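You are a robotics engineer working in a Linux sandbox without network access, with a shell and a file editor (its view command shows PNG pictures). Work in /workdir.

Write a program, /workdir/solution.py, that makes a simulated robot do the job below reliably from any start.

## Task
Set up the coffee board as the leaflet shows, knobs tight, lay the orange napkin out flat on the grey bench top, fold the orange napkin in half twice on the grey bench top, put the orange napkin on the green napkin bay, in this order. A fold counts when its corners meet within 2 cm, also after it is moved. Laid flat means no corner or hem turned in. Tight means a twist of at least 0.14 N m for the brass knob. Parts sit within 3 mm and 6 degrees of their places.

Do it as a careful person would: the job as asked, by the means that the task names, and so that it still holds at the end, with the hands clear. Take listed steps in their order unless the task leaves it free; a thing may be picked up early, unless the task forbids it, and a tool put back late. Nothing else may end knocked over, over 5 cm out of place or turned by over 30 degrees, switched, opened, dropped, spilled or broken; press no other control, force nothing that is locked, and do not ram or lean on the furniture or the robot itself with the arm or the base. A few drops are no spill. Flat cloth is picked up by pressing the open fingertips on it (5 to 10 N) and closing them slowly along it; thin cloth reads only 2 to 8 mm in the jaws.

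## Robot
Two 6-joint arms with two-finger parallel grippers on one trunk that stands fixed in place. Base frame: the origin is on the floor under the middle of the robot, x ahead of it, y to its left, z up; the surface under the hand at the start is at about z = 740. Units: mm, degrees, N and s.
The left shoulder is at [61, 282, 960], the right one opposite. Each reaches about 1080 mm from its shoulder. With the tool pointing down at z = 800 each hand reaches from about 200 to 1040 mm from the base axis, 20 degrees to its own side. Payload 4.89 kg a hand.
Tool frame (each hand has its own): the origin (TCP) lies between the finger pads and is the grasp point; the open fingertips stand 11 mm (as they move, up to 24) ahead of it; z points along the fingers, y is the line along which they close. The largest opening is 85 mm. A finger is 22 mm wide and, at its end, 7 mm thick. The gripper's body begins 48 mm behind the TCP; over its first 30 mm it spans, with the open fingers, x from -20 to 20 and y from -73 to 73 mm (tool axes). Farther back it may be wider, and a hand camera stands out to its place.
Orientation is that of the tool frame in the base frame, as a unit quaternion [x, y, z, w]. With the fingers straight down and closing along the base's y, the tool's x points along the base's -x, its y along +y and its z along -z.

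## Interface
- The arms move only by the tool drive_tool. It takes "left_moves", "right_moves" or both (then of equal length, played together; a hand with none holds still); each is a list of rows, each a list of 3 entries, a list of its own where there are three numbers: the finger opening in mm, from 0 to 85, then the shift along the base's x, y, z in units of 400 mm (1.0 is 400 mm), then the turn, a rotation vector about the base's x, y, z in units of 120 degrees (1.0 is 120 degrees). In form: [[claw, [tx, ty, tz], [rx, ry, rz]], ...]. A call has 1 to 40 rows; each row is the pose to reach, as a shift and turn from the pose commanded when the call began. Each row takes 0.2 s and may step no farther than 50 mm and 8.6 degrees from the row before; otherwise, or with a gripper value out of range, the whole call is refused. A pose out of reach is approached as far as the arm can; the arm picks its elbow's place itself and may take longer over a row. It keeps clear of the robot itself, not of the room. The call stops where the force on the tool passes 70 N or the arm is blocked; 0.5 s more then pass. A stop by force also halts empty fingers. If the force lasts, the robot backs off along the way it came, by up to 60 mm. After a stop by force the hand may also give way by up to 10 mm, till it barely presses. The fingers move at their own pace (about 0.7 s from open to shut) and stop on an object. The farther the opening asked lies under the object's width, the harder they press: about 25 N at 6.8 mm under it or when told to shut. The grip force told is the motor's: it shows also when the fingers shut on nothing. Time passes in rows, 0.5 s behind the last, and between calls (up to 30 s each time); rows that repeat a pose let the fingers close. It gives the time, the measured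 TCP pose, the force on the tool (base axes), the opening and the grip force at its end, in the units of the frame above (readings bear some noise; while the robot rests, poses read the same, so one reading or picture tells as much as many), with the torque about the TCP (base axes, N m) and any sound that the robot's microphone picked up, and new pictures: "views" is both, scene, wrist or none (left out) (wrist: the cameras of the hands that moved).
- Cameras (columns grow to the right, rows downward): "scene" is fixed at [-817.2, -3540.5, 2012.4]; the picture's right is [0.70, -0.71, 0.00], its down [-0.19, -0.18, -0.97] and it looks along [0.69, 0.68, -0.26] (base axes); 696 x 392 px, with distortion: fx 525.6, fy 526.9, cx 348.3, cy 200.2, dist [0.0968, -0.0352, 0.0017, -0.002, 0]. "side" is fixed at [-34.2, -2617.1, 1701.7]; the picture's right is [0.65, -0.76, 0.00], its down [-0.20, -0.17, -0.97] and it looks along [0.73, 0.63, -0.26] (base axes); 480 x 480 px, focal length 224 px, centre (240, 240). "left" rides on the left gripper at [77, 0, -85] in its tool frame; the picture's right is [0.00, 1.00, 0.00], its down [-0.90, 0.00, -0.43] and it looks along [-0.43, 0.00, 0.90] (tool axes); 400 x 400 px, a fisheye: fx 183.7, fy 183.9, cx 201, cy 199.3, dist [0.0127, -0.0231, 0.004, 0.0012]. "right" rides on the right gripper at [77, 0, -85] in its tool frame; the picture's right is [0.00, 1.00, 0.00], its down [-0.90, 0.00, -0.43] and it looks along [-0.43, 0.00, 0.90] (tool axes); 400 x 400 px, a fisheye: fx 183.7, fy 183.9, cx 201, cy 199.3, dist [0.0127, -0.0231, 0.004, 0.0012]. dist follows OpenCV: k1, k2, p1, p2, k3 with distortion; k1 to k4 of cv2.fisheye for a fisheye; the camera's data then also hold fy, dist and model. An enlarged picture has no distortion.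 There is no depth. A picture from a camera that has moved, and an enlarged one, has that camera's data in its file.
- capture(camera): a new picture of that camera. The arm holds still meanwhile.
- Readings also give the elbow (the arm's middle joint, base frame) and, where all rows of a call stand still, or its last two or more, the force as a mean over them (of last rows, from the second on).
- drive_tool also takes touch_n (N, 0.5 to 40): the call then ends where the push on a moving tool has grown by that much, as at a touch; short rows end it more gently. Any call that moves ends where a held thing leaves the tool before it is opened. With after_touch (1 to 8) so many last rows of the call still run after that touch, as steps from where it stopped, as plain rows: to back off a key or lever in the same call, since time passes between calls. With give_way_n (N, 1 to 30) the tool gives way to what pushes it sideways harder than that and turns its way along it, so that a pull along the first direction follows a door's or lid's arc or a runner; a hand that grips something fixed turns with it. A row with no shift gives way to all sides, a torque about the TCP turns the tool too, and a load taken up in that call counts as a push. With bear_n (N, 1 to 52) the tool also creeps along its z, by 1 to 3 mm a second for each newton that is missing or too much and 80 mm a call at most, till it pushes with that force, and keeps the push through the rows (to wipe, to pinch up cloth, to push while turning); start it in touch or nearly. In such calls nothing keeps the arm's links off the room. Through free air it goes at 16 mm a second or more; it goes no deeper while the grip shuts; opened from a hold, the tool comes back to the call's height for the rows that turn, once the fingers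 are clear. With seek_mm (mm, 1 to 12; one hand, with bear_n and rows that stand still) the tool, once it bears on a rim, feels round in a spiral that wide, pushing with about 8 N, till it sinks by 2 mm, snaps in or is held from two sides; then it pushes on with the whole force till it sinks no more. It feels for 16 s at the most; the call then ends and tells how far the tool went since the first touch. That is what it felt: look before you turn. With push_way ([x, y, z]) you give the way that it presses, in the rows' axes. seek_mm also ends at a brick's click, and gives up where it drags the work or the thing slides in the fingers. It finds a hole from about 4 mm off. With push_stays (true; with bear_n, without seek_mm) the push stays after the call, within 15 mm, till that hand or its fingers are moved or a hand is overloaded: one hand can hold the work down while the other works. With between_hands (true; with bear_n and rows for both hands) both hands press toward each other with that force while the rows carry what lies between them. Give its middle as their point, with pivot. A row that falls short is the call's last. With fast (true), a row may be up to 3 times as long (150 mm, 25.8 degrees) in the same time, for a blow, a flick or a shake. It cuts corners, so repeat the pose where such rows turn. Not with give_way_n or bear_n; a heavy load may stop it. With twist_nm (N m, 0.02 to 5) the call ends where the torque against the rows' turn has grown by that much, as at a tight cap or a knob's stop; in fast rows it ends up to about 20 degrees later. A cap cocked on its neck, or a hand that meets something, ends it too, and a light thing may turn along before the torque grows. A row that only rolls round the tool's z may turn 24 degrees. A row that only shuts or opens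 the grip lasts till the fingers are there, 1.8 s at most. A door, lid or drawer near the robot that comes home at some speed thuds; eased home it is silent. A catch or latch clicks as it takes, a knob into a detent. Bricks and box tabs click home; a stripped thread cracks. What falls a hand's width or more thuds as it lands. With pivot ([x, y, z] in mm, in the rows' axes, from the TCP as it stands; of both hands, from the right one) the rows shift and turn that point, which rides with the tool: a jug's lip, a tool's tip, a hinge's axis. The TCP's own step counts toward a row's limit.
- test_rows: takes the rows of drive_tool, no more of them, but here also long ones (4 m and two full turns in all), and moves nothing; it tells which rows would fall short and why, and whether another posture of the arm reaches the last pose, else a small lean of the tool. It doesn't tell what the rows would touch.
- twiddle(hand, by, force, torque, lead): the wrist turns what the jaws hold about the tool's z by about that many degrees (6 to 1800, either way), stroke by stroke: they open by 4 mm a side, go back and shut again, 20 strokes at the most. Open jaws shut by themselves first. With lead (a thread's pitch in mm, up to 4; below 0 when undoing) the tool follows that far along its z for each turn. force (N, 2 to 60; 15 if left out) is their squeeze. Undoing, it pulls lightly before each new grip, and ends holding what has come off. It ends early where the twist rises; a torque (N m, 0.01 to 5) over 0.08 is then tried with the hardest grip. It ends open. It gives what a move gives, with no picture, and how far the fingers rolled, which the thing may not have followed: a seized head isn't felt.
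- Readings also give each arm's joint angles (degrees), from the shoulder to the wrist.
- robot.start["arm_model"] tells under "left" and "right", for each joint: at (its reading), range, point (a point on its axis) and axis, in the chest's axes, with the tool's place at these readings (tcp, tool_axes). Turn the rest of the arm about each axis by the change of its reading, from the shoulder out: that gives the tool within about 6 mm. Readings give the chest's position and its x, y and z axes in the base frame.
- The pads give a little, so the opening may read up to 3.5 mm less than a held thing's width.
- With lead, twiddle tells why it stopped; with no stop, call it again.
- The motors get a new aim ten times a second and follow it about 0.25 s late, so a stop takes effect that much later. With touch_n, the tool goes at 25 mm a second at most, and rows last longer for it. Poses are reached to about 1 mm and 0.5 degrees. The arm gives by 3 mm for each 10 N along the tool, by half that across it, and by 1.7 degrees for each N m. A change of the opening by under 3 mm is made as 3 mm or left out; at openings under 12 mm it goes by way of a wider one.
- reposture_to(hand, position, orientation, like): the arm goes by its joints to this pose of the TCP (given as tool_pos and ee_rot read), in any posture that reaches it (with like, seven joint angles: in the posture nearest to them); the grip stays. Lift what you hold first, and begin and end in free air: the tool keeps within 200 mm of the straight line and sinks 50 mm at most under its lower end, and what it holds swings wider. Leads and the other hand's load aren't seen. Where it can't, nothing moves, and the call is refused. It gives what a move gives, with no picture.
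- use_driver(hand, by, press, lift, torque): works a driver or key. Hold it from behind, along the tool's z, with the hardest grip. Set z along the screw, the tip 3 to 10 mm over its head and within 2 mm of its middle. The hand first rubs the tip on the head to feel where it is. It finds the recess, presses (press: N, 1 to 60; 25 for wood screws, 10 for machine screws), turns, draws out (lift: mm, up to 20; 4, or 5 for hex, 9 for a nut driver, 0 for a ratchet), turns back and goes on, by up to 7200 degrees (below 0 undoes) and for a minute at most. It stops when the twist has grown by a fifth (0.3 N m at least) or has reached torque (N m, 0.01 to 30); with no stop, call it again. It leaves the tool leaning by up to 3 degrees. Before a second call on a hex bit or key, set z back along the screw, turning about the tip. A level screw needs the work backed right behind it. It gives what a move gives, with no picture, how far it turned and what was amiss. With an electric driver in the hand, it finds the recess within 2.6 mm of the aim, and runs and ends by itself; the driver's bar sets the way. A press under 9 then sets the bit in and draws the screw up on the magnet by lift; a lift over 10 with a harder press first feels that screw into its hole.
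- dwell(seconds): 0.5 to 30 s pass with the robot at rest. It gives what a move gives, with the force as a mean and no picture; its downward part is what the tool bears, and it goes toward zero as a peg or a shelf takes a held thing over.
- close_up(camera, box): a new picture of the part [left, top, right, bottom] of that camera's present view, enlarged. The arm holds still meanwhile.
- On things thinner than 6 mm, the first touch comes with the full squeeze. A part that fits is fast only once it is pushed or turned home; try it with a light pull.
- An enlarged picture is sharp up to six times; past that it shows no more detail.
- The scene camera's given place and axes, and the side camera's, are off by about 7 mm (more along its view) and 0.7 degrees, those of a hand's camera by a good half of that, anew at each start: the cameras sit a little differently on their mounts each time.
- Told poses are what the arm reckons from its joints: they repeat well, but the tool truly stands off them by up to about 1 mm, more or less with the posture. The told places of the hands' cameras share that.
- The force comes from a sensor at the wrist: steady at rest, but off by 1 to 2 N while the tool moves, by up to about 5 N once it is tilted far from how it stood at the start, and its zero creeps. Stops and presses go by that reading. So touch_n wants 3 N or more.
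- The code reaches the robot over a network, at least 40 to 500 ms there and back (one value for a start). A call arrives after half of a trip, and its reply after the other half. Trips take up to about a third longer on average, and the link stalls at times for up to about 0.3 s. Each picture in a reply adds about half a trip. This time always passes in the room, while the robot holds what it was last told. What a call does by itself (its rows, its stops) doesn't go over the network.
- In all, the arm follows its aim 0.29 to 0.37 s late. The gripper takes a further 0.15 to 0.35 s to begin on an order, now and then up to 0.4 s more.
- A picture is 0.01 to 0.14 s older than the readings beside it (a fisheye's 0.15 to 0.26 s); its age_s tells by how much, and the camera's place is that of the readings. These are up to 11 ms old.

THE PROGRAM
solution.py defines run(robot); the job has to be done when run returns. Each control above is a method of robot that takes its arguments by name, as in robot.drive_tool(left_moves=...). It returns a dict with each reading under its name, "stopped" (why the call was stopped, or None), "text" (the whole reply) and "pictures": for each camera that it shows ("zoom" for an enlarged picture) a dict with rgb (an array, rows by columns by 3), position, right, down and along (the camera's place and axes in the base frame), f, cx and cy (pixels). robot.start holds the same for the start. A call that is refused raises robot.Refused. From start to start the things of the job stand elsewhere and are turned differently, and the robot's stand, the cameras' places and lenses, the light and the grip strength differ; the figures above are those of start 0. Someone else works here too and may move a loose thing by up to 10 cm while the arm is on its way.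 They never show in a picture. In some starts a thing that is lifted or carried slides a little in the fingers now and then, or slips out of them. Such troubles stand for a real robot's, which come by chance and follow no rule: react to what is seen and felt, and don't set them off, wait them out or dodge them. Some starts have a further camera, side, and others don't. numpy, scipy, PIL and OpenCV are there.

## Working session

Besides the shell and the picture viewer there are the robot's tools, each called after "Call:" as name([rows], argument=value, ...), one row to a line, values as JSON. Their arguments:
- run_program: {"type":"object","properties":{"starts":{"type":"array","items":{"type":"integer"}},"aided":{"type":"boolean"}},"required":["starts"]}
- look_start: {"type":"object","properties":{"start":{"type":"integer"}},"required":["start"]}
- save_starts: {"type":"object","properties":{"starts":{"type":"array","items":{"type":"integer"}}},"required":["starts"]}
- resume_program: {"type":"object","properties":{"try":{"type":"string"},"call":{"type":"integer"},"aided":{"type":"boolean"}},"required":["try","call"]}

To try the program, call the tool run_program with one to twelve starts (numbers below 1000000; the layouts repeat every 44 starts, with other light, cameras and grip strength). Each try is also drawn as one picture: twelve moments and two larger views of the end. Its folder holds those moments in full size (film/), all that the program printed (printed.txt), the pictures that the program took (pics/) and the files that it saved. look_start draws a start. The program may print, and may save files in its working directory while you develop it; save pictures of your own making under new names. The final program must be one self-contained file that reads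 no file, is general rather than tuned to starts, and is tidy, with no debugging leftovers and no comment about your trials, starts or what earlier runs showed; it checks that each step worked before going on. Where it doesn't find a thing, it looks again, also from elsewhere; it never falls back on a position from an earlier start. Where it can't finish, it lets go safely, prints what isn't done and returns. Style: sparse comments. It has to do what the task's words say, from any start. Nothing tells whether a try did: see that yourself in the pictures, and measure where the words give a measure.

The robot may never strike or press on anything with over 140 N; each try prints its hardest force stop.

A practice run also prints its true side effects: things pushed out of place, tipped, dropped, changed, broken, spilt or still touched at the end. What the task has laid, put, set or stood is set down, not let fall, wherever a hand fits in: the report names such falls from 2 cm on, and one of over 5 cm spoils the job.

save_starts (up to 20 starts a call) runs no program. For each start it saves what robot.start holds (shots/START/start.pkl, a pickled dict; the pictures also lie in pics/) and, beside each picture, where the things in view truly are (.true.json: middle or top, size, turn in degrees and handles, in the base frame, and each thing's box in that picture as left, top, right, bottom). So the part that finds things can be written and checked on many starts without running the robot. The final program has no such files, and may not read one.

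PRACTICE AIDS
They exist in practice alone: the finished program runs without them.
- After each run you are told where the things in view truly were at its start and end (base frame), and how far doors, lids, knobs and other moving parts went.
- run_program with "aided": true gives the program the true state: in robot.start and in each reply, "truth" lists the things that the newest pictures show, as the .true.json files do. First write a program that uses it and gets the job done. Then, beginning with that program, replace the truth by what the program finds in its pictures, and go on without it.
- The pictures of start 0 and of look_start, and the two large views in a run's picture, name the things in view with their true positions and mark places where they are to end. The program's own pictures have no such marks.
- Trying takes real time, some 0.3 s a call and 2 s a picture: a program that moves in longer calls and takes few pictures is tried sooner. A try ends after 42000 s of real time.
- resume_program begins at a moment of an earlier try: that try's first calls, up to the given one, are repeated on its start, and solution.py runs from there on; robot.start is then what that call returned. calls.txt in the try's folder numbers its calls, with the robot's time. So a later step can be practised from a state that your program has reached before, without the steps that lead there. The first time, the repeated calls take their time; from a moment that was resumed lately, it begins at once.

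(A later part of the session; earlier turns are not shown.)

```bash
cd /workdir && cat src/e_scene.py src/f_moves.py
```

```text
# ---------------------------------------------------------------- what stands where

class Thing:
    """A thing in its place; seat is its place on the board once it is fitted, held its place in the hand."""

    def __init__(self, kind, place):
        self.kind, self.place, self.seat, self.held, self.gripped = kind, place, None, None, None
        self.home, self.missed = None, []  # where it stood before it was set aside, and the grips that failed

    def gaps(self, points):
        """Level and upright distances of points from each of the thing's solids."""
        local, solids = self.place.local(points)[..., None, :], self.kind.solids
        beyond = np.abs(local[..., :2] - solids[:, :2]) - solids[:, 2:4]
        return norm(np.maximum(beyond, 0)) + np.minimum(beyond.max(-1), 0) - solids[:, 4], local[..., 2] - solids[:, 5]

    def silhouette(self, view):
        return cv2.convexHull(np.clip(view.project(self.place.world(self.kind.shell)), -4000, 4000).astype(np.int32))


def body(hand, pos, turn, opening):
    """Points on the underside of the hand and wrist."""
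    half, end = opening / 2, tip(opening)
    finger = np.array([(11, half, end), (11, half + 7, end), (11, half + 13, end - 6), (13, half + 14, end - 38),
                       (15, half + 33, end - 47), (15, half + 32, end - 62), (14, 61 + half / 4.5, end - 85)])
    points = [finger * [x, y, 1] for x in (1, 0, -1) for y in (1, -1)]
    points += [dots((-20, 20), (-20, 0, 20), -48), dots((-56, -40, 66, 82), (-15, 0, 15), -84),
               dots((96,), (-14, 14), -105), ring(-102 * UP, 38), ring(-190 * UP, 45, 8)]
    rot = frame(*turn)
    joint, wrist = hand.posture(pos, rot)[3], pos - rot.apply(hand.length * UP)
    shell = np.r_[ring(-35 * UP, 55, 6), [-68 * UP]]
    return np.concatenate([rot.apply(np.concatenate(points)) + pos, joint + shell, (joint + wrist) / 2 + shell])


def doubt(kind, shift=2.0, turn=3.0, rise=0.0, lean=0.0):
    return [shift, shift, rise, lean, lean, turn if kind.period else 0]


def borne_out(kind, place, view, expected):
    """Whether the picture shows the thing there; colours fade in the hand's shadow, so edges do for a known one."""
    edges, colours = support(kind.edges, place, view), colouring(kind, place, view)
    log('   check', kind.name, place.pos, round(place.yaw, 1), edges, colours)  #dev
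    keep(kind.name.replace(' ', '_'), view, (place.pos, place.rot.as_quat()))  #dev
    if kind is LEAFLET:
        return edges > 0.4 and edges + colours > 0.95
    if kind is POST:
        return edges > 0.66
    return edges > 0.61 and (expected or colours > 0.3) or kind is KNOB and min(edges, colours) > 0.44


def by_handle(view, pos):
    """The mug's likely places: turned to where its handle shows redder than what lies to either side."""
    yaws = np.arange(0, 360, 2.0)
    loop = np.array([(r, z) for r in (35, 38, 41) for z in (50.5, 16.5)] + [(44, 48), (44, 19)] + [(45.7, z) for z in range(24, 45, 5)])
    points = pos + loop[:, 1:] * UP + way(yaws - 90)[:, None] * loop[:, :1]
    colours = view.sample(view.project(points)) / view.hand.white
    red = (colours[..., 0] - colours[..., 1]) / (colours[..., 0] + colours[..., 1] + 0.1)
    climb = (view.eye - points) * ((60 - loop[:, 1]) / (view.eye[2] - points[..., 2]))[..., None]
    seen = view.shows(points) & np.all([norm((points + s * climb - pos)[..., :2]) > 30 for s in np.linspace(0, 1, 6)], 0)
    sides = [np.roll(red, by, 0) for by in (-7, 7)]
    contrast = (np.clip(red - (np.maximum(*sides) + np.mean(sides, 0)) / 2, -0.1, 0.3) * seen).sum(1) / np.maximum(seen.sum(1), 6)
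    log('   handle', yaws[contrast.argmax()], contrast.max(), np.sort(contrast[np.abs(wrap(yaws - yaws[contrast.argmax()])) > 15])[-1])  #dev
    return [Place(pos, yaws[contrast.argmax()] + by) for by in (0, -4, 4) if contrast.max() > 0.06]


def pinpoint(hand, kind, guess, reach, expected=False, view=None):
    """The exact place of a thing that should stand near the guess, or None."""
    turns = range(0, 360, 45) if kind is MUG else (0,)
    view = view or close_up(hand, [kind.hull(guess * Place(np.zeros(3), turn), reach / 2 + 3) for turn in turns])
    if guess.lean > 12 or kind.upright is not kind:
        place = fit(kind.edges, guess, [view], [1.5, 1.5, 0.3, 0.5, 0.5, 2], axes=Place(kind.middle(guess)))
        keep('lying', view, (place.pos, place.rot.as_quat(), kind.name))  #dev
        log('   lying', place.pos - guess.pos, support(kind.edges, place, view))  #dev
        return place if support(kind.edges, place, view) > 0.4 else None
    extent = norm(kind.points[:, :2]).max()
    pitch = max(1.0, extent / 70)
    corners = view.lift(view.project(kind.hull(guess, reach + 14)), BENCH)
    corners = np.clip(corners, guess.pos - 500, guess.pos + 500)
    chart = Chart(view, Grid(corners.min(0), corners.max(0), pitch))
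    spread = np.degrees(min(reach / extent, 0.75))
    yaws = guess.yaw + np.linspace(-spread, spread, 9) if kind.period else [guess.yaw]
    _, place = chart.search(kind, Grid.around(guess.pos, reach, pitch), guess.pos[2], yaws, 1)[0]
    slack, reaches = doubt(kind, lean=1.0 * (kind is POST)), np.array([2, 1.2, 0.7, 0.5]) * pitch

    def best(starts):
        return max((fit(kind.edges, start, [view], slack, reaches) for start in starts),
                   key=lambda place: support(kind.edges, place, view), default=None)

    place = best([place, Place(guess.pos, guess.yaw)])
    if kind is MUG:
        place = best(by_handle(view, place.pos))
    if kind is LID and guess.pos[2] > BENCH + 20:
        slack = doubt(kind, rise=0.5, lean=3)
        place = best([place, guess] + [Place(place.pos + 3 * UP, Rot.from_rotvec(8 * axis, degrees=True))
                                       for axis in ring(np.zeros(3), 1, 6) if guess.lean < 3])
    return place if place and borne_out(kind, place, view, expected) else None


class Scene:
    AREA = Grid((400, -480), (1120, 880), 3.0)

    def __init__(self, bot):
        self.bot, self.things, self.cloth, self.fronts = bot, [], np.zeros((0, 3)), []
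        self.napkin, self.hems = None, 0.0  # the napkin's middle, and the way that its loose corners point

    @property
    def front(self):
        if not self.fronts:
            raise Trouble("the bench's front edge was not found")
        return np.median(self.fronts)

    @property
    def centre(self):
        """About the middle of the bench top."""
        return np.array([self.front + 357, self.one(BOARD).place.pos[1] - 200, BENCH])

    def all(self, kind):
        return [thing for thing in self.things if thing.kind.upright is kind]

    def one(self, kind):
        if not self.all(kind):
            raise Trouble(f"the {kind.name} was not found")
        return self.all(kind)[0]

    def move_board(self, place):
        self.one(BOARD).place = place
        for thing in self.things:
            if thing.seat is not None:
                thing.place = place * thing.seat

    def missing(self):
        return [kind for kind, count in COUNTS.items() if len(self.all(kind)) < count]

    def inside(self, point):
        return any((np.maximum(*thing.gaps(point)) < 0).any() for thing in self.things)

    def room(self, spots, skip=()):
        """Level distance of bench spots from the nearest thing, the napkin and the front edge."""
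        gaps = [thing.gaps(spots)[0].min(-1) for thing in self.things if thing not in skip]
        if len(self.cloth):
            gaps.append(norm(spots[..., None, :2] - self.cloth[:, :2]).min(-1) - 12)
        return np.min(gaps + [spots[..., 0] - self.front - 25], 0)

    def room_for(self, thing, spots, yaw):
        """The gap that would be left round the thing if it stood at these spots."""
        centres, radius = thing.kind.discs
        return self.room(spots[..., None, :] + spin(yaw).apply(centres), [thing]).min(-1) - radius

    def crowding(self, points, skip=()):
        """How tight it is for points that come straight down to these places; infinite if they would touch."""
        if points[:, 2].min() < BENCH + 0.8:
            return np.inf
        cost = 0.0
        for thing in self.things:
            if thing not in skip and norm(thing.place.pos - points[0]) < thing.kind.radius + 380:
                level, upright = thing.gaps(points)
                gap = np.maximum(level, 4 * upright).min()
                cost += np.inf if gap < 2.5 else np.exp(-gap / 8)
        low = points[points[:, 2] < BENCH + 50]
        if len(low) and len(self.cloth):
            cost += 0.4 * np.exp(-norm(low[:, None, :2] - self.cloth[:, :2]).min() / 15)
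        return cost

    def headroom(self, points, skip=(), margin=18):
        """By how much the points must be raised to pass over everything near them."""
        need = BENCH + 75 - points[..., 2].min()
        for thing in self.things:
            if thing not in skip:
                level, upright = thing.gaps(points)
                need = max(need, np.where(level < margin, margin - upright, -np.inf).max())
        return need

    def open_to(self, view, points, skip=()):
        """Which points the picture shows, with no known thing before or behind them."""
        hidden = np.zeros(view.rgb.shape[:2], np.uint8)
        for thing in self.things:
            if thing not in skip:
                cv2.fillConvexPoly(hidden, thing.silhouette(view), 255)
        return view.shows(points) & (view.sample(view.project(points), cv2.dilate(hidden, np.ones((5, 5)))) == 0)

    def note_cloth(self, view):
        """Brings what is known of the napkin's place up to date."""
        grid = Grid(self.AREA.low - 40, (1000, 700), 4.0)
        points = grid.points(BENCH + 4)
        orange = self.open_to(view, points) & (likeness(view.tones(points), "orange") > 0.5)
        labels, _ = ndimage.label(ndimage.binary_opening(orange, iterations=2))
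        areas = np.bincount(labels[labels > 0], minlength=1) * grid.pitch ** 2
        kept = self.cloth[~self.open_to(view, self.cloth)] if len(self.cloth) else self.cloth
        self.cloth = np.r_[kept, points[::3, ::3][(areas[labels] > 3000)[::3, ::3]]]

    def note_front(self, view):
        """Finds the bench's front edge: the first long straight edge on the way to the robot."""
        xs, ys = np.arange(380.0, 580, 2), np.arange(-200.0, 200, 8) + view.eye[1]
        best = []
        for slope in np.linspace(-0.08, 0.08, 9):
            points = np.stack(np.broadcast_arrays(xs[:, None] + slope * (ys - ys.mean()), ys, BENCH), -1)
            step = norm(ndimage.gaussian_filter1d(view.tones(points), 1.0, axis=0, order=1))
            sharp = step - ndimage.median_filter(step, (11, 1)) > 0.012
            best.append((sharp & view.shows(points)).sum(1) / np.maximum(view.shows(points).sum(1), 25))
        share = np.max(best, 0)
        lines = xs[share > 0.75]
        if len(lines):
            self.fronts.append(lines[lines > lines.max() - 10].mean())

    def taken(self, kind, place, view):
        """Whether a likely place is merely a known thing, or a drawing on the leaflet."""
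        for thing in self.things:
            if kind is LEAFLET:
                if thing.kind is BOARD and thing.place.local(place.pos)[1] < 105:
                    return True
            elif thing.kind is LEAFLET:
                if cv2.pointPolygonTest(thing.silhouette(view), view.project(place.pos).tolist(), False) > 0:
                    return True
            elif thing.gaps(place.pos)[0].min() < 5 and not (thing.kind is HOLDER and place.pos[2] > BENCH + 3):
                return True
        return False

    def scan(self, hand, kinds=COUNTS):
        """Looks for whatever is still missing in what the hand's camera sees now."""
        view = picture(hand)
        if hand.white is None:
            balance(view)
        keep('scan', view)  #dev
        chart = Chart(view, Grid(self.AREA.low - 40, (1300, 930), 2.0))
        for kind in [kind for kind in self.missing() if kind in kinds]:
            yaws = np.arange(-115, -64, 5.0) if kind in (BOARD, LEAFLET) else [0.0] if kind is POST else None
            found = chart.search(kind, self.AREA, yaws=yaws, most=8)
            if kind is POST:
                found = [(1, holder.place * Place((x, 0, 6))) for holder in self.all(HOLDER) for x in (-28, 28)] + found
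            found = [place for score, place in found if score > 0.15 and not self.taken(kind, place, view)]
            for guess in found[:COUNTS[kind] + 1 + 2 * (kind is POST)]:
                if kind in self.missing() and not self.taken(kind, guess, view) and view.shows(kind.hull(guess)).mean() > 0.6:
                    place = pinpoint(hand, kind, guess, 6 if guess.pos[2] > BENCH else 14)
                    if place is not None and not self.taken(kind, place, view):
                        self.things.append(Thing(kind, place))
        self.note_cloth(view)
        if hand.mount.any():
            self.note_front(view)


# ---------------------------------------------------------------- moving about

def within_reach(hand, pos, turn):
    pos = np.array(pos, float)
    for _ in range(80):
        if hand.posture(pos, frame(*turn))[0] > 4:
            break
        pos += 5 * unit(at(hand.base - pos, 0)) * (1 if norm((pos - hand.base)[:2]) > 600 else -1)
    return pos


def guarded(reply):
    if reply["stopped"]:
        raise Trouble(f"a move was stopped: {reply['stopped']}")


def way_to(scene, hand, goal, turn, opening=None, load=None):
    """Stops that lead up, across and down to the goal, no higher than the things on the way demand."""
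    start, goal = hand.pos, np.asarray(goal, float)
    turn = hand.unwound(start, hand.turn, goal, (list(turn) + [0.0, 0.0])[:3])
    level = 0.0
    for s in np.linspace(0, 1, int(max(norm((goal - start)[:2]) / 15, np.abs(turn - hand.turn).max() / 10)) + 2):
        pos, lean = at(start + (goal - start) * s, 900), hand.turn + (turn - hand.turn) * s
        points = body(hand, pos, lean, max(hand.width, opening or 0))
        if load is not None:
            points = np.r_[points, load.kind.hull(Place(pos, frame(*lean)) * load.held)]
        level = max(level, 900 + scene.headroom(points, [load]))
    high = [at(start, max(level, start[2])), at(goal, max(level, goal[2]))]
    return [(within_reach(hand, high[0], hand.turn),), (within_reach(hand, high[1], turn), turn, opening), (goal,), (None,), (None,)]


def travel(scene, hand, goal, turn, opening=None, load=None):
    guarded(hand.go(*way_to(scene, hand, goal, turn, opening, load)))


def park(scene, hand):
    """Takes a hand out of the other's way."""
    spot = np.array([430.0, 90 + hand.side * 560, 1010.0])
    if norm(hand.pos - spot) > 30:
        travel(scene, hand, spot, (0, 0), 85)


def look_over(scene, hand, spot, yaw=0.0, z=1080.0):
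    """Holds the camera high over a spot, or as near to that as the arm reaches."""
    park(scene, hand.other)
    turn = (yaw, np.interp(spot[0], (600, 700), (0, 10)))
    travel(scene, hand, within_reach(hand, at(spot, z) + 60 * way(yaw), turn), turn, 85)


def calibrate(scene, hand):
    """Finds how the camera really sits on the hand, from several views of the board."""
    board = scene.one(BOARD)
    park(scene, hand.other)
    middle, views = board.place.world([93, 0, 16]), []
    for yaw, offset in ((0, (-40, 60, 290)), (75, (10, 70, 190)), (150, (-70, 30, 240)), (-75, (-30, -110, 230)),
                        (0, (20, -90, 180)), (-150, (-90, -10, 210))):
        pos = within_reach(hand, middle + offset, (yaw, 0))
        if hand.reaches(pos, (yaw, 0), 0):
            travel(scene, hand, pos, (yaw, 0), 85)
            views.append(close_up(hand, ring(middle, 125)))
            keep('cal', views[-1])  #dev
    for start in [board.place.pos, *ring(board.place.pos, 9, 6), *ring(board.place.pos, 18, 10)]:
        place = fit(BOARD.edges, Place(start, board.place.rot), views, [8, 8, 0, 0, 0, 2], (9, 7, 5, 4, 3, 2, 1.2, 0.8, 0.5), mount=True)
        log('calibrated', hand.name, hand.mount, place.pos, place.yaw, np.array([support(BOARD.edges, place, v) for v in views]))  #dev
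        if np.mean([support(BOARD.edges, place, view) for view in views]) > 0.8:
            board.place = place
            return True
        hand.mount = np.zeros(6)
    return False


def find_all(scene, kinds=COUNTS):
    """Looks from one place after another until none of these kinds is missing."""
    left, right = scene.bot.hands
    spots = [(left, (700, 300), 0), (right, (780, -120), 0), (left, (600, 560), 20), (right, (620, -150), -20),
             (left, (620, 80), -20), (right, (850, 0), 50), (right, (850, -300), -50), (left, (800, 620), 40),
             (left, (520, 300), 0), (left, (560, 720), 0), (right, (520, -50), 0)]
    for hand, spot, yaw in spots:
        if not set(kinds) & set(scene.missing()):
            break
        look_over(scene, hand, spot, yaw)
        scene.scan(hand, kinds)
    log('missing', [k.name for k in scene.missing() if k in kinds])  #dev


def survey(scene):
    scene.bot.together(*[[(at(hand.pos, max(hand.pos[2], 1060)), None, 85)] for hand in scene.bot.hands])
    find_all(scene, [BOARD, LEAFLET])
    for hand, spots in zip(scene.bot.hands, ([(580, 200), (580, 500)], [(580, -60), (800, -120)])):
        if not any(calibrate(scene, hand) for _ in range(2)):
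            raise Trouble(f"the {hand.name} camera could not be checked against the board")
        for spot in spots:
            look_over(scene, hand, spot)
            scene.scan(hand, [kind for kind in COUNTS if hand.side < 0 or kind not in (HOLDER, POST, KNOB)])
    find_all(scene)
```

```bash
cd /workdir && cat src/f_search.py src/j_job.py
```

```text
# ---------------------------------------------------------------- finding what has fallen or been moved

def sphere(kind, middle):
    """Points that take in a thing with this middle, however it lies."""
    reach = np.hypot(norm(kind.points[:, :2]).max(), kind.height / 2) * 1.3 + 8
    return np.r_[ring(middle, reach), ring(middle + 0.6 * reach * UP, 0.8 * reach)]


def perched(kind, middle):
    """Whether a thing with this middle must lie on top of other parts."""
    return middle[2] > BENCH + 14 + kind.height / 2 + kind.radius


def refit(kind, views, place, shift=(0, 0, 0), turn=(0, 0, 0)):
    """Fits the thing in all its freedoms, after nudging it about its middle; gives its support and place."""
    centre = Place(kind.middle(place), heading(place.axis))
    start = centre * Place(shift, Rot.from_rotvec(turn, degrees=True)) * centre.inverse() * place
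    reaches = np.minimum((4, 2.5, 1.5, 1), max(kind.radius, kind.height / 2) / 5)
    place = fit(kind.edges, start, views, doubt(kind, 3, 5, 3, 5), reaches, Place(kind.middle(start), start.rot))
    singly = [fit(kind.edges, place, [view], doubt(kind, 0.5, 0.5, 0.5, 0.5), (1, 0.5)) for view in views]
    score = np.mean([support(kind.edges, own, view) for own, view in zip(singly, views)])
    for own, view in zip(singly, views) if kind.upright.mark else ():
        radius, z = kind.upright.mark
        if unit(own.local(view.eye) - z * UP)[2] * np.sign(z - 1) > 0.25:
            marked = match(view, own.world(rim(radius, z)(1e4 * UP)), 0.7)[2].mean()
            score += 0.5 / len(views) * (marked - 0.55) * (score > 0.5)
    return score, place


def any_pose(kind, views, middle):
    """How a thing lies that has its middle near this point, and how well the views bear that out."""
    def best(pairs):
        return max(pairs, key=lambda pair: pair[0])

    corners = np.clip(views[0].lift(views[0].project(sphere(kind, middle)), BENCH), middle - 300, middle + 300)
    chart = Chart(views[0], Grid(corners.min(0) - 20, corners.max(0) + 20, 1.0))
    found, steps = [], np.r_[np.eye(3), -np.eye(3)]
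    for lean in kind.upright.leans:
        region, sectors = Grid.around(middle, 18 + kind.height / 3, 1.5), range(0, 360 if lean % 180 else 1, 20)
        levels = middle[2] - kind.middle(resting(kind, lean))[2] + np.array([-10, 0, 10]) if perched(kind, middle) else [BENCH]
        pair = best(refit(kind, views, chart.search(kind, region, z, yaw + np.array([0, 6.7, 13.3]), lean=lean)[0][1])
                    for yaw in sectors for z in levels)
        for size in np.array([0.5, 0.25]) * min(kind.radius, 25):
            pair = best([pair] + [refit(kind, views, pair[1], size * step) for step in steps])
            turns = *(min(12, 700 / kind.height) * steps), (0, 180 * (lean > 0), 0), (0, 0, 90), (0, 0, -90)
            pair = best([pair] + [refit(kind, views, pair[1], turn=turn) for turn in turns])
        found.append(pair)
    log('   poses', middle.round(), [(round(float(s), 2), round(p.lean), round(heading(p.axis))) for s, p in found], 'flipped', round(refit(kind, views, best(found)[1], turn=(0, 180, 0))[0], 2), 'colour', colouring(kind, best(found)[1], views[0]))  #dev
    return best(found)


def examine(scene, hand, kind, middle):
    """How a thing lies near this point, after a look at both its ends; None if it is not there."""
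    views = [close_up(hand, sphere(kind, middle))]
    score, place = any_pose(kind, views, middle)
    keep('first', views[0], (place.pos, place.rot.as_quat(), kind.name))  #dev
    if score < 0.55 or colouring(kind, place, views[0]) < 0.25:
        return None
    middle, above, turn = kind.middle(place), hand.pos, hand.turn
    level = max(860, middle[2] + max(kind.height / 2, kind.radius) + 45)
    for yaw in (place.yaw if kind.upright is BRIDGE else heading(place.axis)) + np.array([0, 180]):
        pos = within_reach(hand, at(middle - 70 * way(yaw), level), (yaw, 0))
        pos += max(scene.headroom(body(hand, pos, (yaw, 0), 85)), 0) * UP
        travel(scene, hand, within_reach(hand, pos, (yaw, 0)), (yaw, 0), 85)
        view = close_up(hand, sphere(kind, middle))
        views += [view] * int(view.shows(kind.hull(place)).mean() > 0.7)
    score, place = any_pose(kind, views, middle)
    [keep('end', view, (place.pos, place.rot.as_quat(), kind.name)) for view in views[1:]]  #dev
    if score > 0.55 and kind.hull(place)[:, 2].min() > BENCH - 5 and (perched(kind, middle) or not scene.inside(kind.middle(place))):
        return place
    travel(scene, hand, above, turn, 85)
    return None


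def strays(scene, hand, kind, spot):
    """Points round a spot at which a fallen thing may lie: on its level, the bare bench, the napkin, the board or anything low."""
    view, grid = close_up(hand, ring(at(spot, BENCH), 205)), Grid.around(spot, 300, 2.0)
    keep('strays', view)  #dev
    points = grid.points(BENCH)
    bench = (np.abs(points - scene.centre)[..., :2] < (370, 680)).all(-1)
    whole = Chart(view, grid, bench & view.shows(points))

    def likely(chart, centre, reach, z):
        found = [pair for lean in kind.upright.leans for pair in chart.search(kind, Grid.around(centre, reach, 3.0), z, lean=lean)]
        return [kind.middle(place) for score, place in sorted(found, key=lambda pair: -pair[0]) if score > 0.2]

    middles = likely(whole, spot, 70, spot[2] + 5)[:1] if spot[2] > BENCH + 35 else []
    free, cloth = scene.open_to(view, points), np.zeros(grid.shape, np.uint8)
    for cell in grid.cells(scene.cloth).astype(int):
        cv2.circle(cloth, cell[::-1].tolist(), 7, 1, -1)
    for seen, z, count in ((free & (cloth == 0), BENCH, 2), (free, BENCH + 4, 1),
                           (scene.open_to(view, points, scene.all(BOARD)) & ~free, BENCH + 14, 2),
                           (scene.open_to(view, points, [thing for thing in scene.things if thing.kind.height < 30]), BENCH + 4, 1)):
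        most = len(middles) + count
        for rough in likely(Chart(view, grid, bench & seen), spot, 220, z)[:5]:
            for middle in likely(whole, rough, 45, z)[:1] + [rough] if len(middles) < most else ():
                if all(norm(middle - other) > 25 for other in middles) and not scene.inside(middle):
                    middles.append(middle)
                    log('   stray', middles[-1].round())  #dev
    return middles


def search(scene, kind, near):
    """The place of a thing that may stand or lie anywhere on the bench, or None."""
    known = list(scene.things)
    spots = sorted(scene.centre + dots((-190, 150), (-480, -160, 160, 480), 0), key=lambda spot: norm(spot - near))
    for spot in [near] + spots:
        hand = scene.bot.left if spot[1] > 60 else scene.bot.right
        look_over(scene, hand, spot)
        scene.scan(hand, [kind])
        standing, scene.things = [thing.place for thing in scene.things[len(known):]], list(known)
        if standing and kind is not KNOB:
            return standing[0]
        for middle in map(kind.middle, standing) if standing else strays(scene, hand, kind.fallen, spot):
            place = examine(scene, hand, kind.fallen, middle)
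            if place is not None:
                return place
    return None


def refind(scene, thing, riders=()):
    """Searches for a thing that is no longer where it was; the riders will have gone with it."""
    log('refind', thing.kind.name)  #dev
    kind, known = thing.kind.upright, scene.things
    if kind is POST:
        follow_holder(scene)
    scene.things = [other for other in known if other not in (thing, *riders)]
    try:
        place = search(scene, kind, thing.place.pos)
    finally:
        scene.things = known
    if place is None:
        raise Lost(f"the {kind.name} is not to be found on the bench")
    log(' found', kind.name, kind.middle(place), round(place.lean), round(heading(place.axis)), [(x['centre'], x['tilt']) for x in true(scene.bot, {v: k for k, v in _NM.items()}[kind.name])])  #dev
    if place.lean < (2.5 if kind is BRIDGE else 8):
        foot = kind.middle(place) - kind.height / 2 * UP
        thing.kind, thing.place = kind, Place(at(foot, foot[2] if foot[2] > BENCH + 3 else BENCH), place.yaw)
    else:
        thing.kind, thing.place = kind if kind is POST else kind.fallen, place


def follow_holder(scene):
    """Looks whether the post holder has been moved, and with it the posts that stand in it."""
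    holder, hand = scene.one(HOLDER), scene.bot.right
    before = holder.place
    posts = [post for post in scene.all(POST) if norm(before.local(post.place.pos)) < 35 and post.place.lean < 8]
    look_over(scene, hand, before.pos - [60, 0, 0])
    place = pinpoint(hand, HOLDER, before, 12, True)
    if place is None:
        refind(scene, holder, posts)
    else:
        holder.place = place
    holder.place = Place(holder.place.pos, before.yaw + wrap(holder.place.yaw - before.yaw, 180))
    for post in posts:
        post.place = holder.place * before.inverse() * post.place


# ---------------------------------------------------------------- the whole job

def clear_bench(scene):
    """Sets the post holder aside if it stands where the napkin is to lie."""
    holder, line = scene.one(HOLDER), scene.front + 350
    follow_holder(scene)
    scene.note_cloth(picture(scene.bot.right))
    depth = np.ptp(holder.place.world(HOLDER.shell)[:, 0]) / 2
    if holder.place.pos[0] - depth < line:
        spots = [at((line + depth + 10, holder.place.pos[1] - by), BENCH) for by in range(0, 250, 50)]
        relocate(scene, holder, [Place(spot, holder.place.yaw) for spot in spots if scene.room_for(holder, spot, holder.place.yaw) > 15])


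def let_go(scene):
    """Lowers whatever a hand still holds until it bears, opens the hand and takes it up."""
    for hand in scene.bot.hands:
        if hand.claw <= hand.width - 0.7 and hand.pos[2] < 1150:
            hand.go((at(hand.pos, BENCH + 30),), step=5, touch_n=5)
        hand.grip(min(hand.width + 16, 85))
        hand.go((at(hand.pos, max(hand.pos[2], 1000)),), (None, (0, 0), 85), step=20)


def run(robot):
    scene = Scene(Bot(robot))
    undone = ["setting up the coffee board", "laying the napkin flat, folding it and putting it on its bay"]
    try:
        survey(scene)
        set_up_board(scene)
        board_done(scene)  #dev
        undone.pop(0)
        clear_bench(scene)
        fold_and_stow(scene)
        log('NAPKIN DONE', scene.bot.now['time'])  #dev
        undone.pop(0)
    except (Trouble, Lost) as reason:
        log('TROUBLE', repr(reason))  #dev
        print(f"Not done: {'; '.join(undone)} ({reason}).")
        let_go(scene)
    try:
        for holder in [holder for holder in scene.all(HOLDER) if holder.home is not None]:
            relocate(scene, holder, [holder.home])
        for hand in scene.bot.hands:
            park(scene, hand)
    except (Trouble, Lost) as reason:
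        log('TROUBLE', repr(reason))  #dev
        print(f"Not done: tidying up ({reason}).")
        let_go(scene)
```

```bash
cd /workdir && cat src/g_board.py
```

```text
# ---------------------------------------------------------------- handling rigid parts

def clearing(kind):
    """The opening with which the fingers pass the thing."""
    return min(85.0, kind.width + 14)


def holds(hand, kind):
    return hand.claw < kind.width and abs(hand.width - kind.width + 1.0) < 3.5


def tool(hand):
    return Place(hand.pos, hand.rot)


def grip_point(scene, kind, place, turn):
    inset = min(15.0, (kind.height - kind.depth) / 2)
    pos = place.world((kind.depth + inset) * UP) - frame(*turn).apply((tip(kind.width) - inset) * UP)
    lean, floor = np.radians(abs(turn[1])), BENCH + 1.5
    if place.lean > 12 and kind.width > 30 and lean < 0.1 and scene.one(BOARD).gaps(pos)[0].min() < kind.width / 2 + 22:
        floor = BENCH + 16.8  # it has rolled up to the board, and one finger must stay above that
    if place.lean > 12 and scene.one(BOARD).gaps(pos)[0].min() < 0:
        floor = BENCH + (9.5 if scene.one(BOARD).gaps(pos)[0][:4].min() > kind.width / 2 + 22 else 16.8)
    if place.lean > 12 and (norm((scene.cloth - pos)[:, :2]) < kind.width / 2 + 20).any():
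        floor = max(floor, kind.hull(place)[:, 2].min() + 5)
    return at(pos, max(pos[2], floor + tip(kind.width) * np.cos(lean) + 11 * np.sin(lean)))


def grips(scene, hand, thing, place, tilts=(0,), spare=12):
    """The ways in which the hand can hold the thing at this place, as (cost, side, turn, tilt against its axis)."""
    kind, ways = thing.kind, []
    facing = place.yaw if kind.period or place.lean < 1 else heading(place.axis)
    for side, flip, tilt in itertools.product(kind.sides or range(0, 180, 15), (0, 180), tilts):
        yaw = wrap(facing + side + flip)
        turn, askew = (yaw, wrap(tilt + place.tilt(yaw))), abs(place.axis @ way(yaw + 90))
        if kind is BRIDGE.fallen and askew > 0.1 and not tilt:
            turn, askew = turn_of(place.rot * frame(flip)), 0.0
        pos = grip_point(scene, kind, place, turn)
        if askew < (0.4 if kind.width < 60 else 0.1) and abs(turn[1]) < 53 and hand.reaches(pos, turn, spare) and hand.reaches(pos + 70 * UP, turn, 1):
            cost = scene.crowding(body(hand, pos, turn, clearing(kind)), [thing])
            cost += sum(norm(wrap(np.subtract(turn[:2], miss[:2]))) < 12 for miss in thing.missed if place is thing.place)
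            if cost < np.inf:
                ways.append((cost + abs(turn[1]) / 150 + (yaw / 600) ** 2 + 20 * askew ** 2, side + flip, turn, tilt))
    return ways


def pairing(kind, takes, puts):
    """The cheapest way to take and put with one grip, as (cost, turn to take, turn to put)."""
    pairs = [(take[0] + put[0], take[2], put[2]) for take in takes for put in puts
             if take[3] == put[3] and (not kind.period or abs(wrap(take[1] - put[1], kind.period)) < 1)]
    return min(pairs, default=(np.inf,))


def free_spots(scene, thing, hand, yaw):
    """Bare spots of the bench where the hand could stand the thing, the near and roomy first."""
    spots = Grid((scene.front + 50, -300), (900, 760), 20).points(BENCH).reshape(-1, 3)
    room = scene.room_for(thing, spots, yaw)
    order = np.argsort(norm(spots - thing.place.pos) / 25 - np.minimum(room, 50))
    return [spots[k] for k in order if room[k] > 6 and hand.reaches(spots[k] + 100 * UP, (0, 0), 30)]


def cheapest(options):
    best = min(options, key=lambda option: option[0], default=[np.inf])
    return best[1:] if best[0] < np.inf else None


def route(scene, thing, goal):
    """The grips, hand and place for the next leg; a thing beyond one hand's reach goes by a free spot on the bench."""
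    kind, hands, tilts = thing.kind, scene.bot.hands, (0, 15, -15, 30, -30, 42, -42)
    puts = {hand: grips(scene, hand, thing, goal, spare=25) for hand in hands}
    options = [(*pairing(kind, grips(scene, hand, thing, thing.place), puts[hand]), hand, goal) for hand in hands]
    for hand in hands if min(option[0] for option in options) > 1.6 else ():
        takes = grips(scene, hand, thing, thing.place, tilts)
        leaning, tried = {take[3] for take in sorted(takes)[:8]}, []
        if takes and kind is not KNOB:
            cost, *turns = pairing(kind, takes, grips(scene, hand, thing, goal, tilts[1:5], 25))
            options.append((cost + 1.0, *turns, hand, goal))
        for spot in free_spots(scene, thing, hand, goal.yaw) if takes else ():
            rest = Place(spot, goal.yaw)
            if len(tried) < 5 and all(norm(spot - other) > 35 for other in tried):
                onward = min(pairing(kind, grips(scene, last, thing, rest, spare=25), puts[last])[0] for last in hands)
                if onward < np.inf:
                    cost, *turns = pairing(kind, takes, grips(scene, hand, thing, rest, leaning))
                    options.append((cost + onward + (2.5 if kind is POST else 0.6), *turns, hand, rest))
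                    tried.append(spot)
    return cheapest(options)


def righting(scene, thing, goal):
    """The grips, hand and place that stand a fallen thing up, or else lay it where that can be done."""
    kind, options = thing.kind, []
    standing, lying = (np.outer((1, -1), tilts).ravel() for tilts in ((15, 30, 38, 45, 52), (70, 90, 110, 133)))
    for hand in scene.bot.hands:
        takes, spots = grips(scene, hand, thing, thing.place, [0, *standing, *lying]), []
        for spot in free_spots(scene, thing, hand, goal.yaw) if takes else ():
            spots += [spot] * (len(spots) < 6 and all(norm(spot - other) > 70 for other in spots))
        rests = [(0, Place(spot, goal.yaw)) for spot in spots] + [(-2, goal)] * (kind is POST)
        for spot, yaw, lean in itertools.product(spots, (90, -90), kind.upright.leans[1:2]):
            rest = Place(spot, yaw) * resting(kind, lean)
            if scene.room(kind.hull(rest), [thing]).min() > 5:
                rests += [(3 + min(grips(scene, hand, thing, rest, standing), default=[np.inf])[0], rest)]
        for extra, rest in rests:
            cost, *turns = pairing(kind, takes, grips(scene, hand, thing, rest, {take[3] for take in takes}, 25))
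            options.append((cost + extra + norm(rest.pos - thing.place.pos) / 1500, *turns, hand, rest))
    return cheapest(options)


def lower(hand, goal, turn, step=5.0, touch=5.0):
    """Down to the goal, ending early at a touch; tells how much of the way is left."""
    if "left the tool" in (hand.go((goal, turn), step=step, touch_n=touch)["stopped"] or ""):
        raise Trouble("the held thing slipped out")
    return hand.pos[2] - goal[2]


def take(scene, hand, thing, turn):
    """Looks at the thing from just above, grips and lifts it; False where it has to be planned anew."""
    kind = thing.kind
    pos, rise = grip_point(scene, kind, thing.place, turn), kind.height - kind.depth + 32
    back = -frame(*turn).apply(UP) if turn[2:] else UP
    travel(scene, hand, pos + rise * back, turn, 85)
    place = pinpoint(hand, kind, thing.place, 8, True)
    if place is None:
        refind(scene, thing)
        return False
    log(' seen', kind.name, place.pos, 'moved', place.pos - thing.place.pos, versus(scene.bot, kind.name, place))  #dev
    turned = wrap(place.yaw - thing.place.yaw) if kind.period else 0.0
    moved, thing.place = norm(place.pos - thing.place.pos), place
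    if moved > 4 or abs(turned) > 8:
        return False
    turn = (turn[0] + turned, *turn[1:])
    pos = grip_point(scene, kind, place, turn)
    guarded(hand.go((pos + (rise - 22) * back, turn, clearing(kind)), (None,), (None,)))
    if lower(hand, pos, turn) < 2.5:
        hand.grip(max(kind.width - 8, 0))
    log(' gripped', kind.name, hand.width, hand.pos - pos, hand.force, scene.bot.now[hand.name + '_grasp_force'])  #dev
    if not holds(hand, kind):
        thing.missed.append(turn)
        withdraw(hand, kind)
        return False
    thing.held = tool(hand).inverse() * place
    axis = thing.held.rot.apply(UP)
    thing.held = Place(thing.held.pos * [1, 0, 1], Rot.from_rotvec(np.cross(axis, axis * [1, 0, 1])) * thing.held.rot)
    thing.gripped = thing.held
    guarded(hand.go((hand.pos + 28 * UP,), step=10))
    return True


def withdraw(hand, kind):
    hand.grip(clearing(kind))
    guarded(hand.go((hand.pos + (kind.height - kind.depth + 32) * UP,), (None, None, 85), (None,), (None,), step=20))


def check_hold(hand, thing):
    """Measures how the thing sits in the fingers now, for it may have slid down in them."""
    kind, first, last = thing.kind, tool(hand) * thing.gripped, tool(hand) * thing.held
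    if not holds(hand, kind):
        raise Trouble(f"the {kind.name} slipped out")
    view = close_up(hand, np.r_[kind.hull(last, 6), kind.hull(last) - 12 * UP, kind.hull(last) + 4 * UP])
    starts = [Place(first.pos - by * UP, first.rot) for by in range(-9 * (kind is POST), 19, 3)] + [last]
    slack, axes = [0.7, 0.5, 1.2, 1, 1.2, 3 * (kind is MUG)], tool(hand)
    if kind is LID:
        # Held by its short knob, it tips between the pads where its plug meets the rim.
        slack, axes = [0.15, 0.3, 1.2, 0.3, 2.5, 0], tool(hand) * Place((tip(kind.width) - 5) * UP)
        starts += [axes * Place(np.zeros(3), Rot.from_euler("y", by, degrees=True)) * axes.inverse() * last for by in (-9, -5, 5, 9)]
    places = [fit(kind.edges, start, [view], slack, (2, 1.2, 0.7, 0.5), axes) for start in starts]
    thing.place = max(places, key=lambda place: support(kind.edges, place, view) - norm(place.pos - last.pos) / 200)
    keep('held_' + kind.name.replace(' ', '_'), view, (thing.place.pos, thing.place.rot.as_quat()))  #dev
    log(' held', kind.name, hand.width, 'change', thing.place.pos - first.pos, (thing.place.rot * first.rot.inv()).as_rotvec(degrees=True), support(kind.edges, thing.place, view), versus(hand.bot, kind.name, thing.place))  #dev
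    thing.held = tool(hand).inverse() * thing.place


def aim(thing, goal, yaw):
    """The tool pose, near this yaw, that brings the held thing level onto the goal."""
    axis = thing.held.rot.apply(UP)
    tilt = wrap(np.degrees(np.arctan2(-axis[0], -axis[2])) + goal.tilt(yaw))
    if thing.kind.period:
        yaw += wrap(goal.yaw - Place(np.zeros(3), frame(yaw, tilt) * thing.held.rot).yaw, thing.kind.period)
    return goal.pos - frame(yaw, tilt).apply(thing.held.pos), (yaw, tilt)


def hover(scene, hand, thing, goal, yaw, height):
    pos, turn = aim(thing, goal, yaw)
    travel(scene, hand, pos + height * UP, turn, load=thing)
    check_hold(hand, thing)


def descend(hand, thing, goal, entry):
    """Lets the held thing down until it bears; tells how far above the goal it then stands."""
    pos, turn = aim(thing, goal, hand.turn[0])
    level = max(hand.pos[2] + 3, pos[2] + entry + 3)
    guarded(hand.go((at(hand.pos, level),), (at(pos, level), turn), (None,)))
    if level < pos[2] + entry + 6 or lower(hand, pos + (entry + 4) * UP, turn) < 2:
        for _ in range(3):
            if entry and norm((hand.pos - pos)[:2]) > 0.25:
                hand.shift(at(pos - hand.pos, 0), 2)
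        lower(hand, pos - 5 * UP, turn, 0.8 if entry in range(1, 20) else 1.5, 3.5)
    if hand.pos[2] - pos[2] > entry + 2 or thing.kind is LID:
        check_hold(hand, thing)
    thing.place = tool(hand) * thing.held
    log(' down', thing.kind.name, thing.place.pos - goal.pos, hand.force, versus(hand.bot, thing.kind.name, thing.place))  #dev
    return thing.place.pos[2] - goal.pos[2]


def hemmed_in(hand):
    """Whether the held thing meets a wall on either side, as it does in its socket."""
    across, forces = hand.rot.apply([0, 1, 0]), []
    hand.shift(3 * UP, 2)
    for by in (2, -4, 2):
        hand.shift(by * across, 3)
        hand.shift([0, 0, 0], 2)
        forces.append(hand.force @ across)
    hand.shift(-2 * UP, 2)
    log(' hemmed', np.array(forces))  #dev
    return abs(forces[1] - forces[0]) > 2


def set_down(scene, hand, thing, rest, yaw):
    """Stands the held thing on a bare spot of the bench."""
    for _ in range(4):
        hover(scene, hand, thing, rest, yaw, 40)
        scene.note_cloth(picture(hand))
        if scene.room_for(thing, rest.pos, rest.yaw) > 0:
            if descend(hand, thing, rest, 0) < 3:
                if rest.lean < 1:
                    thing.kind, thing.place = thing.kind.upright, Place(at(thing.place.pos, BENCH), thing.place.yaw)
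                return withdraw(hand, thing.kind)
            scene.cloth = np.r_[scene.cloth, [rest.pos]]
        rest, yaw = next_spot(scene, hand, thing), hand.turn[0]
    raise Lost(f"there is no bare spot for the {thing.kind.name}")


def next_spot(scene, hand, thing):
    for spot in free_spots(scene, thing, hand, thing.place.yaw):
        rest = Place(spot, thing.place.yaw)
        pos, turn = aim(thing, rest, hand.turn[0])
        if hand.reaches(pos, turn) and scene.crowding(body(hand, pos, turn, clearing(thing.kind)), [thing]) < 1:
            return rest
    raise Lost(f"there is no bare spot for the {thing.kind.name}")


def check_board(scene, hand):
    """Where the board lies as seen from the hand's present pose."""
    board = scene.one(BOARD)
    view = close_up(hand, board.place.world(dots((-15, 200), (-105, 105), 16)))
    place = fit(BOARD.edges, board.place, [view], doubt(BOARD, 2, 1, 1, 0.2), (5, 3, 2, 1.2, 0.8, 0.5))
    keep('board', view, (place.pos, place.rot.as_quat()))  #dev
    log(' board', place.pos - board.place.pos, place.yaw - board.place.yaw, place.lean, support(BOARD.edges, place, view))  #dev
    if support(BOARD.edges, place, view) < 0.35:
        return None
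    place = Place(at(place.pos, BENCH), place.yaw)
    if norm(place.pos - board.place.pos) > 1.5:
        scene.move_board(place)
    return place


def offset_of(hand, edges, place):
    """How far a part that is to take another stands off its place on the board."""
    points = place.world(np.concatenate([edge(place.local(hand.pos)) for edge in edges])[:, 0])
    view = close_up(hand, points[:, None] + ring(np.zeros(3), 12, 4))
    starts = [Place(place.pos + shift, place.rot) for shift in (np.zeros(3), *ring(np.zeros(3), 1.8, 6))]
    found = max((fit(edges, start, [view], [1.5, 1.5, 0, 0, 0, 0], (1.5, 1, 0.7, 0.5)) for start in starts),
                key=lambda found: support(edges, found, view) - norm(found.pos - place.pos) / 40)
    keep('guide', view, (found.pos, found.rot.as_quat()))  #dev
    log(' guide', found.pos - place.pos, support(edges, found, view))  #dev
    return (found.pos - place.pos) * (support(edges, found, view) > 0.5)


def insert(scene, hand, thing, seat, yaw, entry, guide):
    """Carries the held thing over its seat and feels for the way in; tells whether it went home."""
    kind = thing.kind
    pecks = sorted(dots(range(-3, 4), range(-2, 3), 0), key=lambda peck: np.hypot(peck[0], 1.6 * peck[1]))
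    for attempt in range(4):
        hover(scene, hand, thing, scene.one(BOARD).place * seat, yaw, entry + 32)
        board, yaw = check_board(scene, hand), hand.turn[0]
        if board is None:
            return False
        goal = board * seat
        if guide is not None:
            goal.pos += offset_of(hand, STUD if guide.kind is POST else guide.kind.edges, board * guide.seat)
        for peck in [pecks[max(attempt - 1, 0)]] if kind is KNOB else pecks[:11 + 8 * attempt]:
            nudge = spin(yaw).apply(peck) * (0.8 if kind in (POST, LID) else 1.3)
            left = descend(hand, thing, Place(goal.pos + nudge, goal.rot), entry)
            if kind is LID and thing.place.lean > 3.5:
                continue
            if left < np.clip(entry / 2 - 1.5, 2, 10) and (kind is not POST or hemmed_in(hand)):
                log(' in', kind.name, attempt, peck)  #dev
                return True
            if not entry / 2 < left < entry + 3:
                break
        if kind is KNOB:
            # It may have caught the thread, and would then pull the post out.
            guarded(hand.go((None, (yaw + 60, hand.turn[1]))))
        if abs(hand.turn[1]) > 35:
            break
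    return False


def screw_down(hand):
    """Turns a knob that sits on its stud until it is tight."""
    for _ in range(7):
        reply = hand.bot.call("twiddle", hand=hand.name, by=1800, force=20, torque=0.2, lead=1.0)
        hand.claw, hand.turn[0] = hand.width, heading(hand.rot.apply([-1, 0, 0]))
        log(' twiddle', reply['stopped'], reply.get('fingers rolled'), hand.pos, reply.get('sound'))  #dev
        said = reply["stopped"] or ""
        twist = re.search(r"about (\d+\.\d+) N m", said)
        if "torque asked for" in said or twist and float(twist[1]) > 0.165:
            return
        if "nothing" in said:
            raise Trouble("the knob came off its stud")
    print("Not confirmed: one knob did not reach the full twist.")


def sits_right(scene, hand, thing, goal):
    """Looks at a part that has been let go, if need be from more sides; a cocked lid can seem level from one."""
    kind, proofs = thing.kind, 0
    thing.place = goal
    for swing in (0, 80, -160):
        if swing:
            turn = (hand.turn[0] + swing, 0)
            travel(scene, hand, within_reach(hand, goal.pos + (kind.height + 70) * UP, turn), turn, 85)
        place = pinpoint(hand, kind, goal, 5, True)
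        if place is not None:
            log(' after', kind.name, place.pos - goal.pos, wrap(place.yaw - goal.yaw, kind.period or 1), versus(scene.bot, kind.name, goal))  #dev
            thing.place = place
            proofs += norm(place.pos - goal.pos) < 2.6 and abs(wrap(place.yaw - goal.yaw, kind.period or 1)) < 5 and place.lean < 4
            if proofs > (kind is LID):
                return True
            if place.lean > 7:
                break
    return False


def relocate(scene, thing, rests):
    """Stands a thing on the handiest of these places."""
    kind, tilts = thing.kind.upright, (0, 15, 30)
    for _ in range(6):
        takes = {hand: grips(scene, hand, thing, thing.place, tilts) for hand in scene.bot.hands}
        plan = cheapest([(*pairing(kind, takes[hand], grips(scene, hand, thing, rest, tilts)), hand, rest)
                         for hand in scene.bot.hands for rest in rests])
        if plan is None:
            break
        taking, putting, hand, rest = plan
        try:
            park(scene, hand.other)
            if take(scene, hand, thing, taking):
                thing.home = thing.home or thing.place
                set_down(scene, hand, thing, rest, putting[0])
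                thing.place = pinpoint(hand, kind, thing.place, 8, True) or thing.place
                log('relocated', kind.name, thing.place.pos, thing.place.yaw, 'for', rest.pos, rest.yaw, 'from', thing.home.pos, thing.home.yaw)  #dev
                if norm(thing.place.pos - rest.pos) < 15:
                    return
        except Trouble as trouble:
            log(' trouble', trouble)  #dev
            make_safe(scene, hand, thing, rest)
    raise Lost(f"the {kind.name} could not be moved")


def make_room(scene, thing):
    """Stands the nearest loose part farther off, so that the fingers can get at the thing."""
    hull, fast = thing.kind.hull(thing.place), [BOARD, LEAFLET, POST] + [HOLDER] * (thing.kind is POST)
    loose = [other for other in scene.things if other is not thing and other.seat is None
             and other.kind not in fast and other.gaps(hull)[0].min() < 50]
    if not loose:
        raise Lost(f"neither hand can get at the {thing.kind.name}")
    other = min(loose, key=lambda other: other.gaps(hull)[0].min() - other.kind.height / 4)
    spots = free_spots(scene, other, scene.bot.hands[int(other.place.pos[1] < 60)], other.place.yaw)
    log('make room', other.kind.name)  #dev
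    relocate(scene, other, [Place(spot, other.place.yaw) for spot in spots if norm(spot - hull).min() > 110][:12:3])


def install(scene, thing, seat, entry, guide=None, final=None):
    """Brings one part to its seat on the board; entry is how deep it goes in, guide the part that takes it."""
    kind, hand, upset = thing.kind.upright, scene.bot.left, False
    for _ in range(14):
        try:
            goal = scene.one(BOARD).place * seat
            if upset and make_safe(scene, hand, thing, goal) and kind is not KNOB:
                thing.seat = seat
                return
            upset = False
            plan = (righting if thing.kind is not kind or thing.place.lean > 12 else route)(scene, thing, goal)
            if plan is None:
                make_room(scene, thing)
                continue
            taking, putting, hand, rest = plan
            log('route', kind.name, hand.name, np.array(taking), np.array(putting), 'relay' if rest is not goal else '', rest.pos, round(rest.lean))  #dev
            park(scene, hand.other)
            if not take(scene, hand, thing, taking):
                continue
            if rest is not goal:
                set_down(scene, hand, thing, rest, putting[0])
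            elif not insert(scene, hand, thing, seat, putting[0], entry, guide):
                set_down(scene, hand, thing, next_spot(scene, hand, thing), hand.turn[0])
                recheck_board(scene, hand)
            else:
                if kind is KNOB:
                    screw_down(hand)
                withdraw(hand, kind)
                board = check_board(scene, hand) or scene.one(BOARD).place
                if sits_right(scene, hand, thing, board * (final or seat)) or kind is KNOB:
                    thing.seat = final or seat
                    return
        except Trouble as trouble:
            log(' trouble', trouble, hand.width, hand.pos, [x for x in true(scene.bot, {v: k for k, v in _NM.items()}[kind.name])])  #dev
            upset = True
    raise Lost(f"the {kind.name} could not be put in its place")


def make_safe(scene, hand, thing, goal):
    """After a mishap: stands down what the hand still holds and gets clear; tells whether the thing fell into its place."""
    hand.turn[0] = heading(hand.rot.apply([0, 1, 0])) - 90
    if thing.held is not None and holds(hand, thing.kind):
        thing.place = tool(hand) * thing.held
        set_down(scene, hand, thing, next_spot(scene, hand, thing), hand.turn[0])
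    else:
        back = at(thing.place.pos - hand.pos, 0)
        astray = hand.claw < thing.kind.width and norm(back) > 25
        withdraw(hand, thing.kind)
        if norm((hand.pos - goal.pos)[:2]) < 25 and thing.kind is thing.kind.upright:
            return sits_right(scene, hand, thing, goal)
        if astray:
            thing.place = Place(at(hand.pos + unit(back) * min(norm(back) / 2, 120), BENCH))
            refind(scene, thing)
    return False


def recheck_board(scene, hand):
    """Finds the board anew, and moves its parts along with it."""
    board = scene.one(BOARD)
    look_over(scene, hand, board.place.pos - [60, 0, 0])
    chart = Chart(picture(hand), Grid.around(board.place.pos, 380, 2.0))
    _, guess = chart.search(BOARD, Grid.around(board.place.pos, 120, 3.0), yaws=board.place.yaw + np.arange(-12, 13, 3.0))[0]
    view = close_up(hand, np.r_[BOARD.hull(guess, 15), BOARD.hull(board.place)])
    places = [fit(BOARD.edges, start, [view], doubt(BOARD, 6), (7, 5, 3, 2, 1.2, 0.8)) for start in (guess, board.place)]
    place = max(places, key=lambda place: support(BOARD.edges, place, view))
    log(' recheck', guess.pos - board.place.pos, place.pos - board.place.pos, place.yaw - board.place.yaw, support(BOARD.edges, place, view))  #dev
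    if support(BOARD.edges, place, view) > 0.4:
        scene.move_board(place)


def set_up_board(scene):
    """The leaflet's steps: posts, mug, bridge, knobs, dripper, filter, the three pots, the lid."""
    def seat(xy, z):
        return Place(at(xy, z))

    posts = sorted(scene.all(POST), key=lambda post: -post.place.pos[1])
    for post, socket in zip(posts, SOCKETS):
        install(scene, post, seat(socket, 8), 19)
    install(scene, scene.one(MUG), seat(WELLS["mug"], 8), 8)
    install(scene, scene.one(BRIDGE), seat(WELLS["mug"], 118), 20)
    for knob, post, socket in zip(scene.all(KNOB), posts, SOCKETS):
        install(scene, knob, seat(socket, 134.4), 4, post, seat(socket, 128))
    install(scene, scene.one(DRIPPER), seat(WELLS["mug"], 116.5), 12, scene.one(BRIDGE))
    install(scene, scene.one(FILTER), seat(WELLS["mug"], 136), 42)
    for kind in (SUGAR, MILK, GLASS):
        install(scene, scene.one(kind), seat(WELLS[kind.name], 8), 8)
    install(scene, scene.one(LID), seat(WELLS["sugar pot"], 41.7), 7, scene.one(SUGAR))
```

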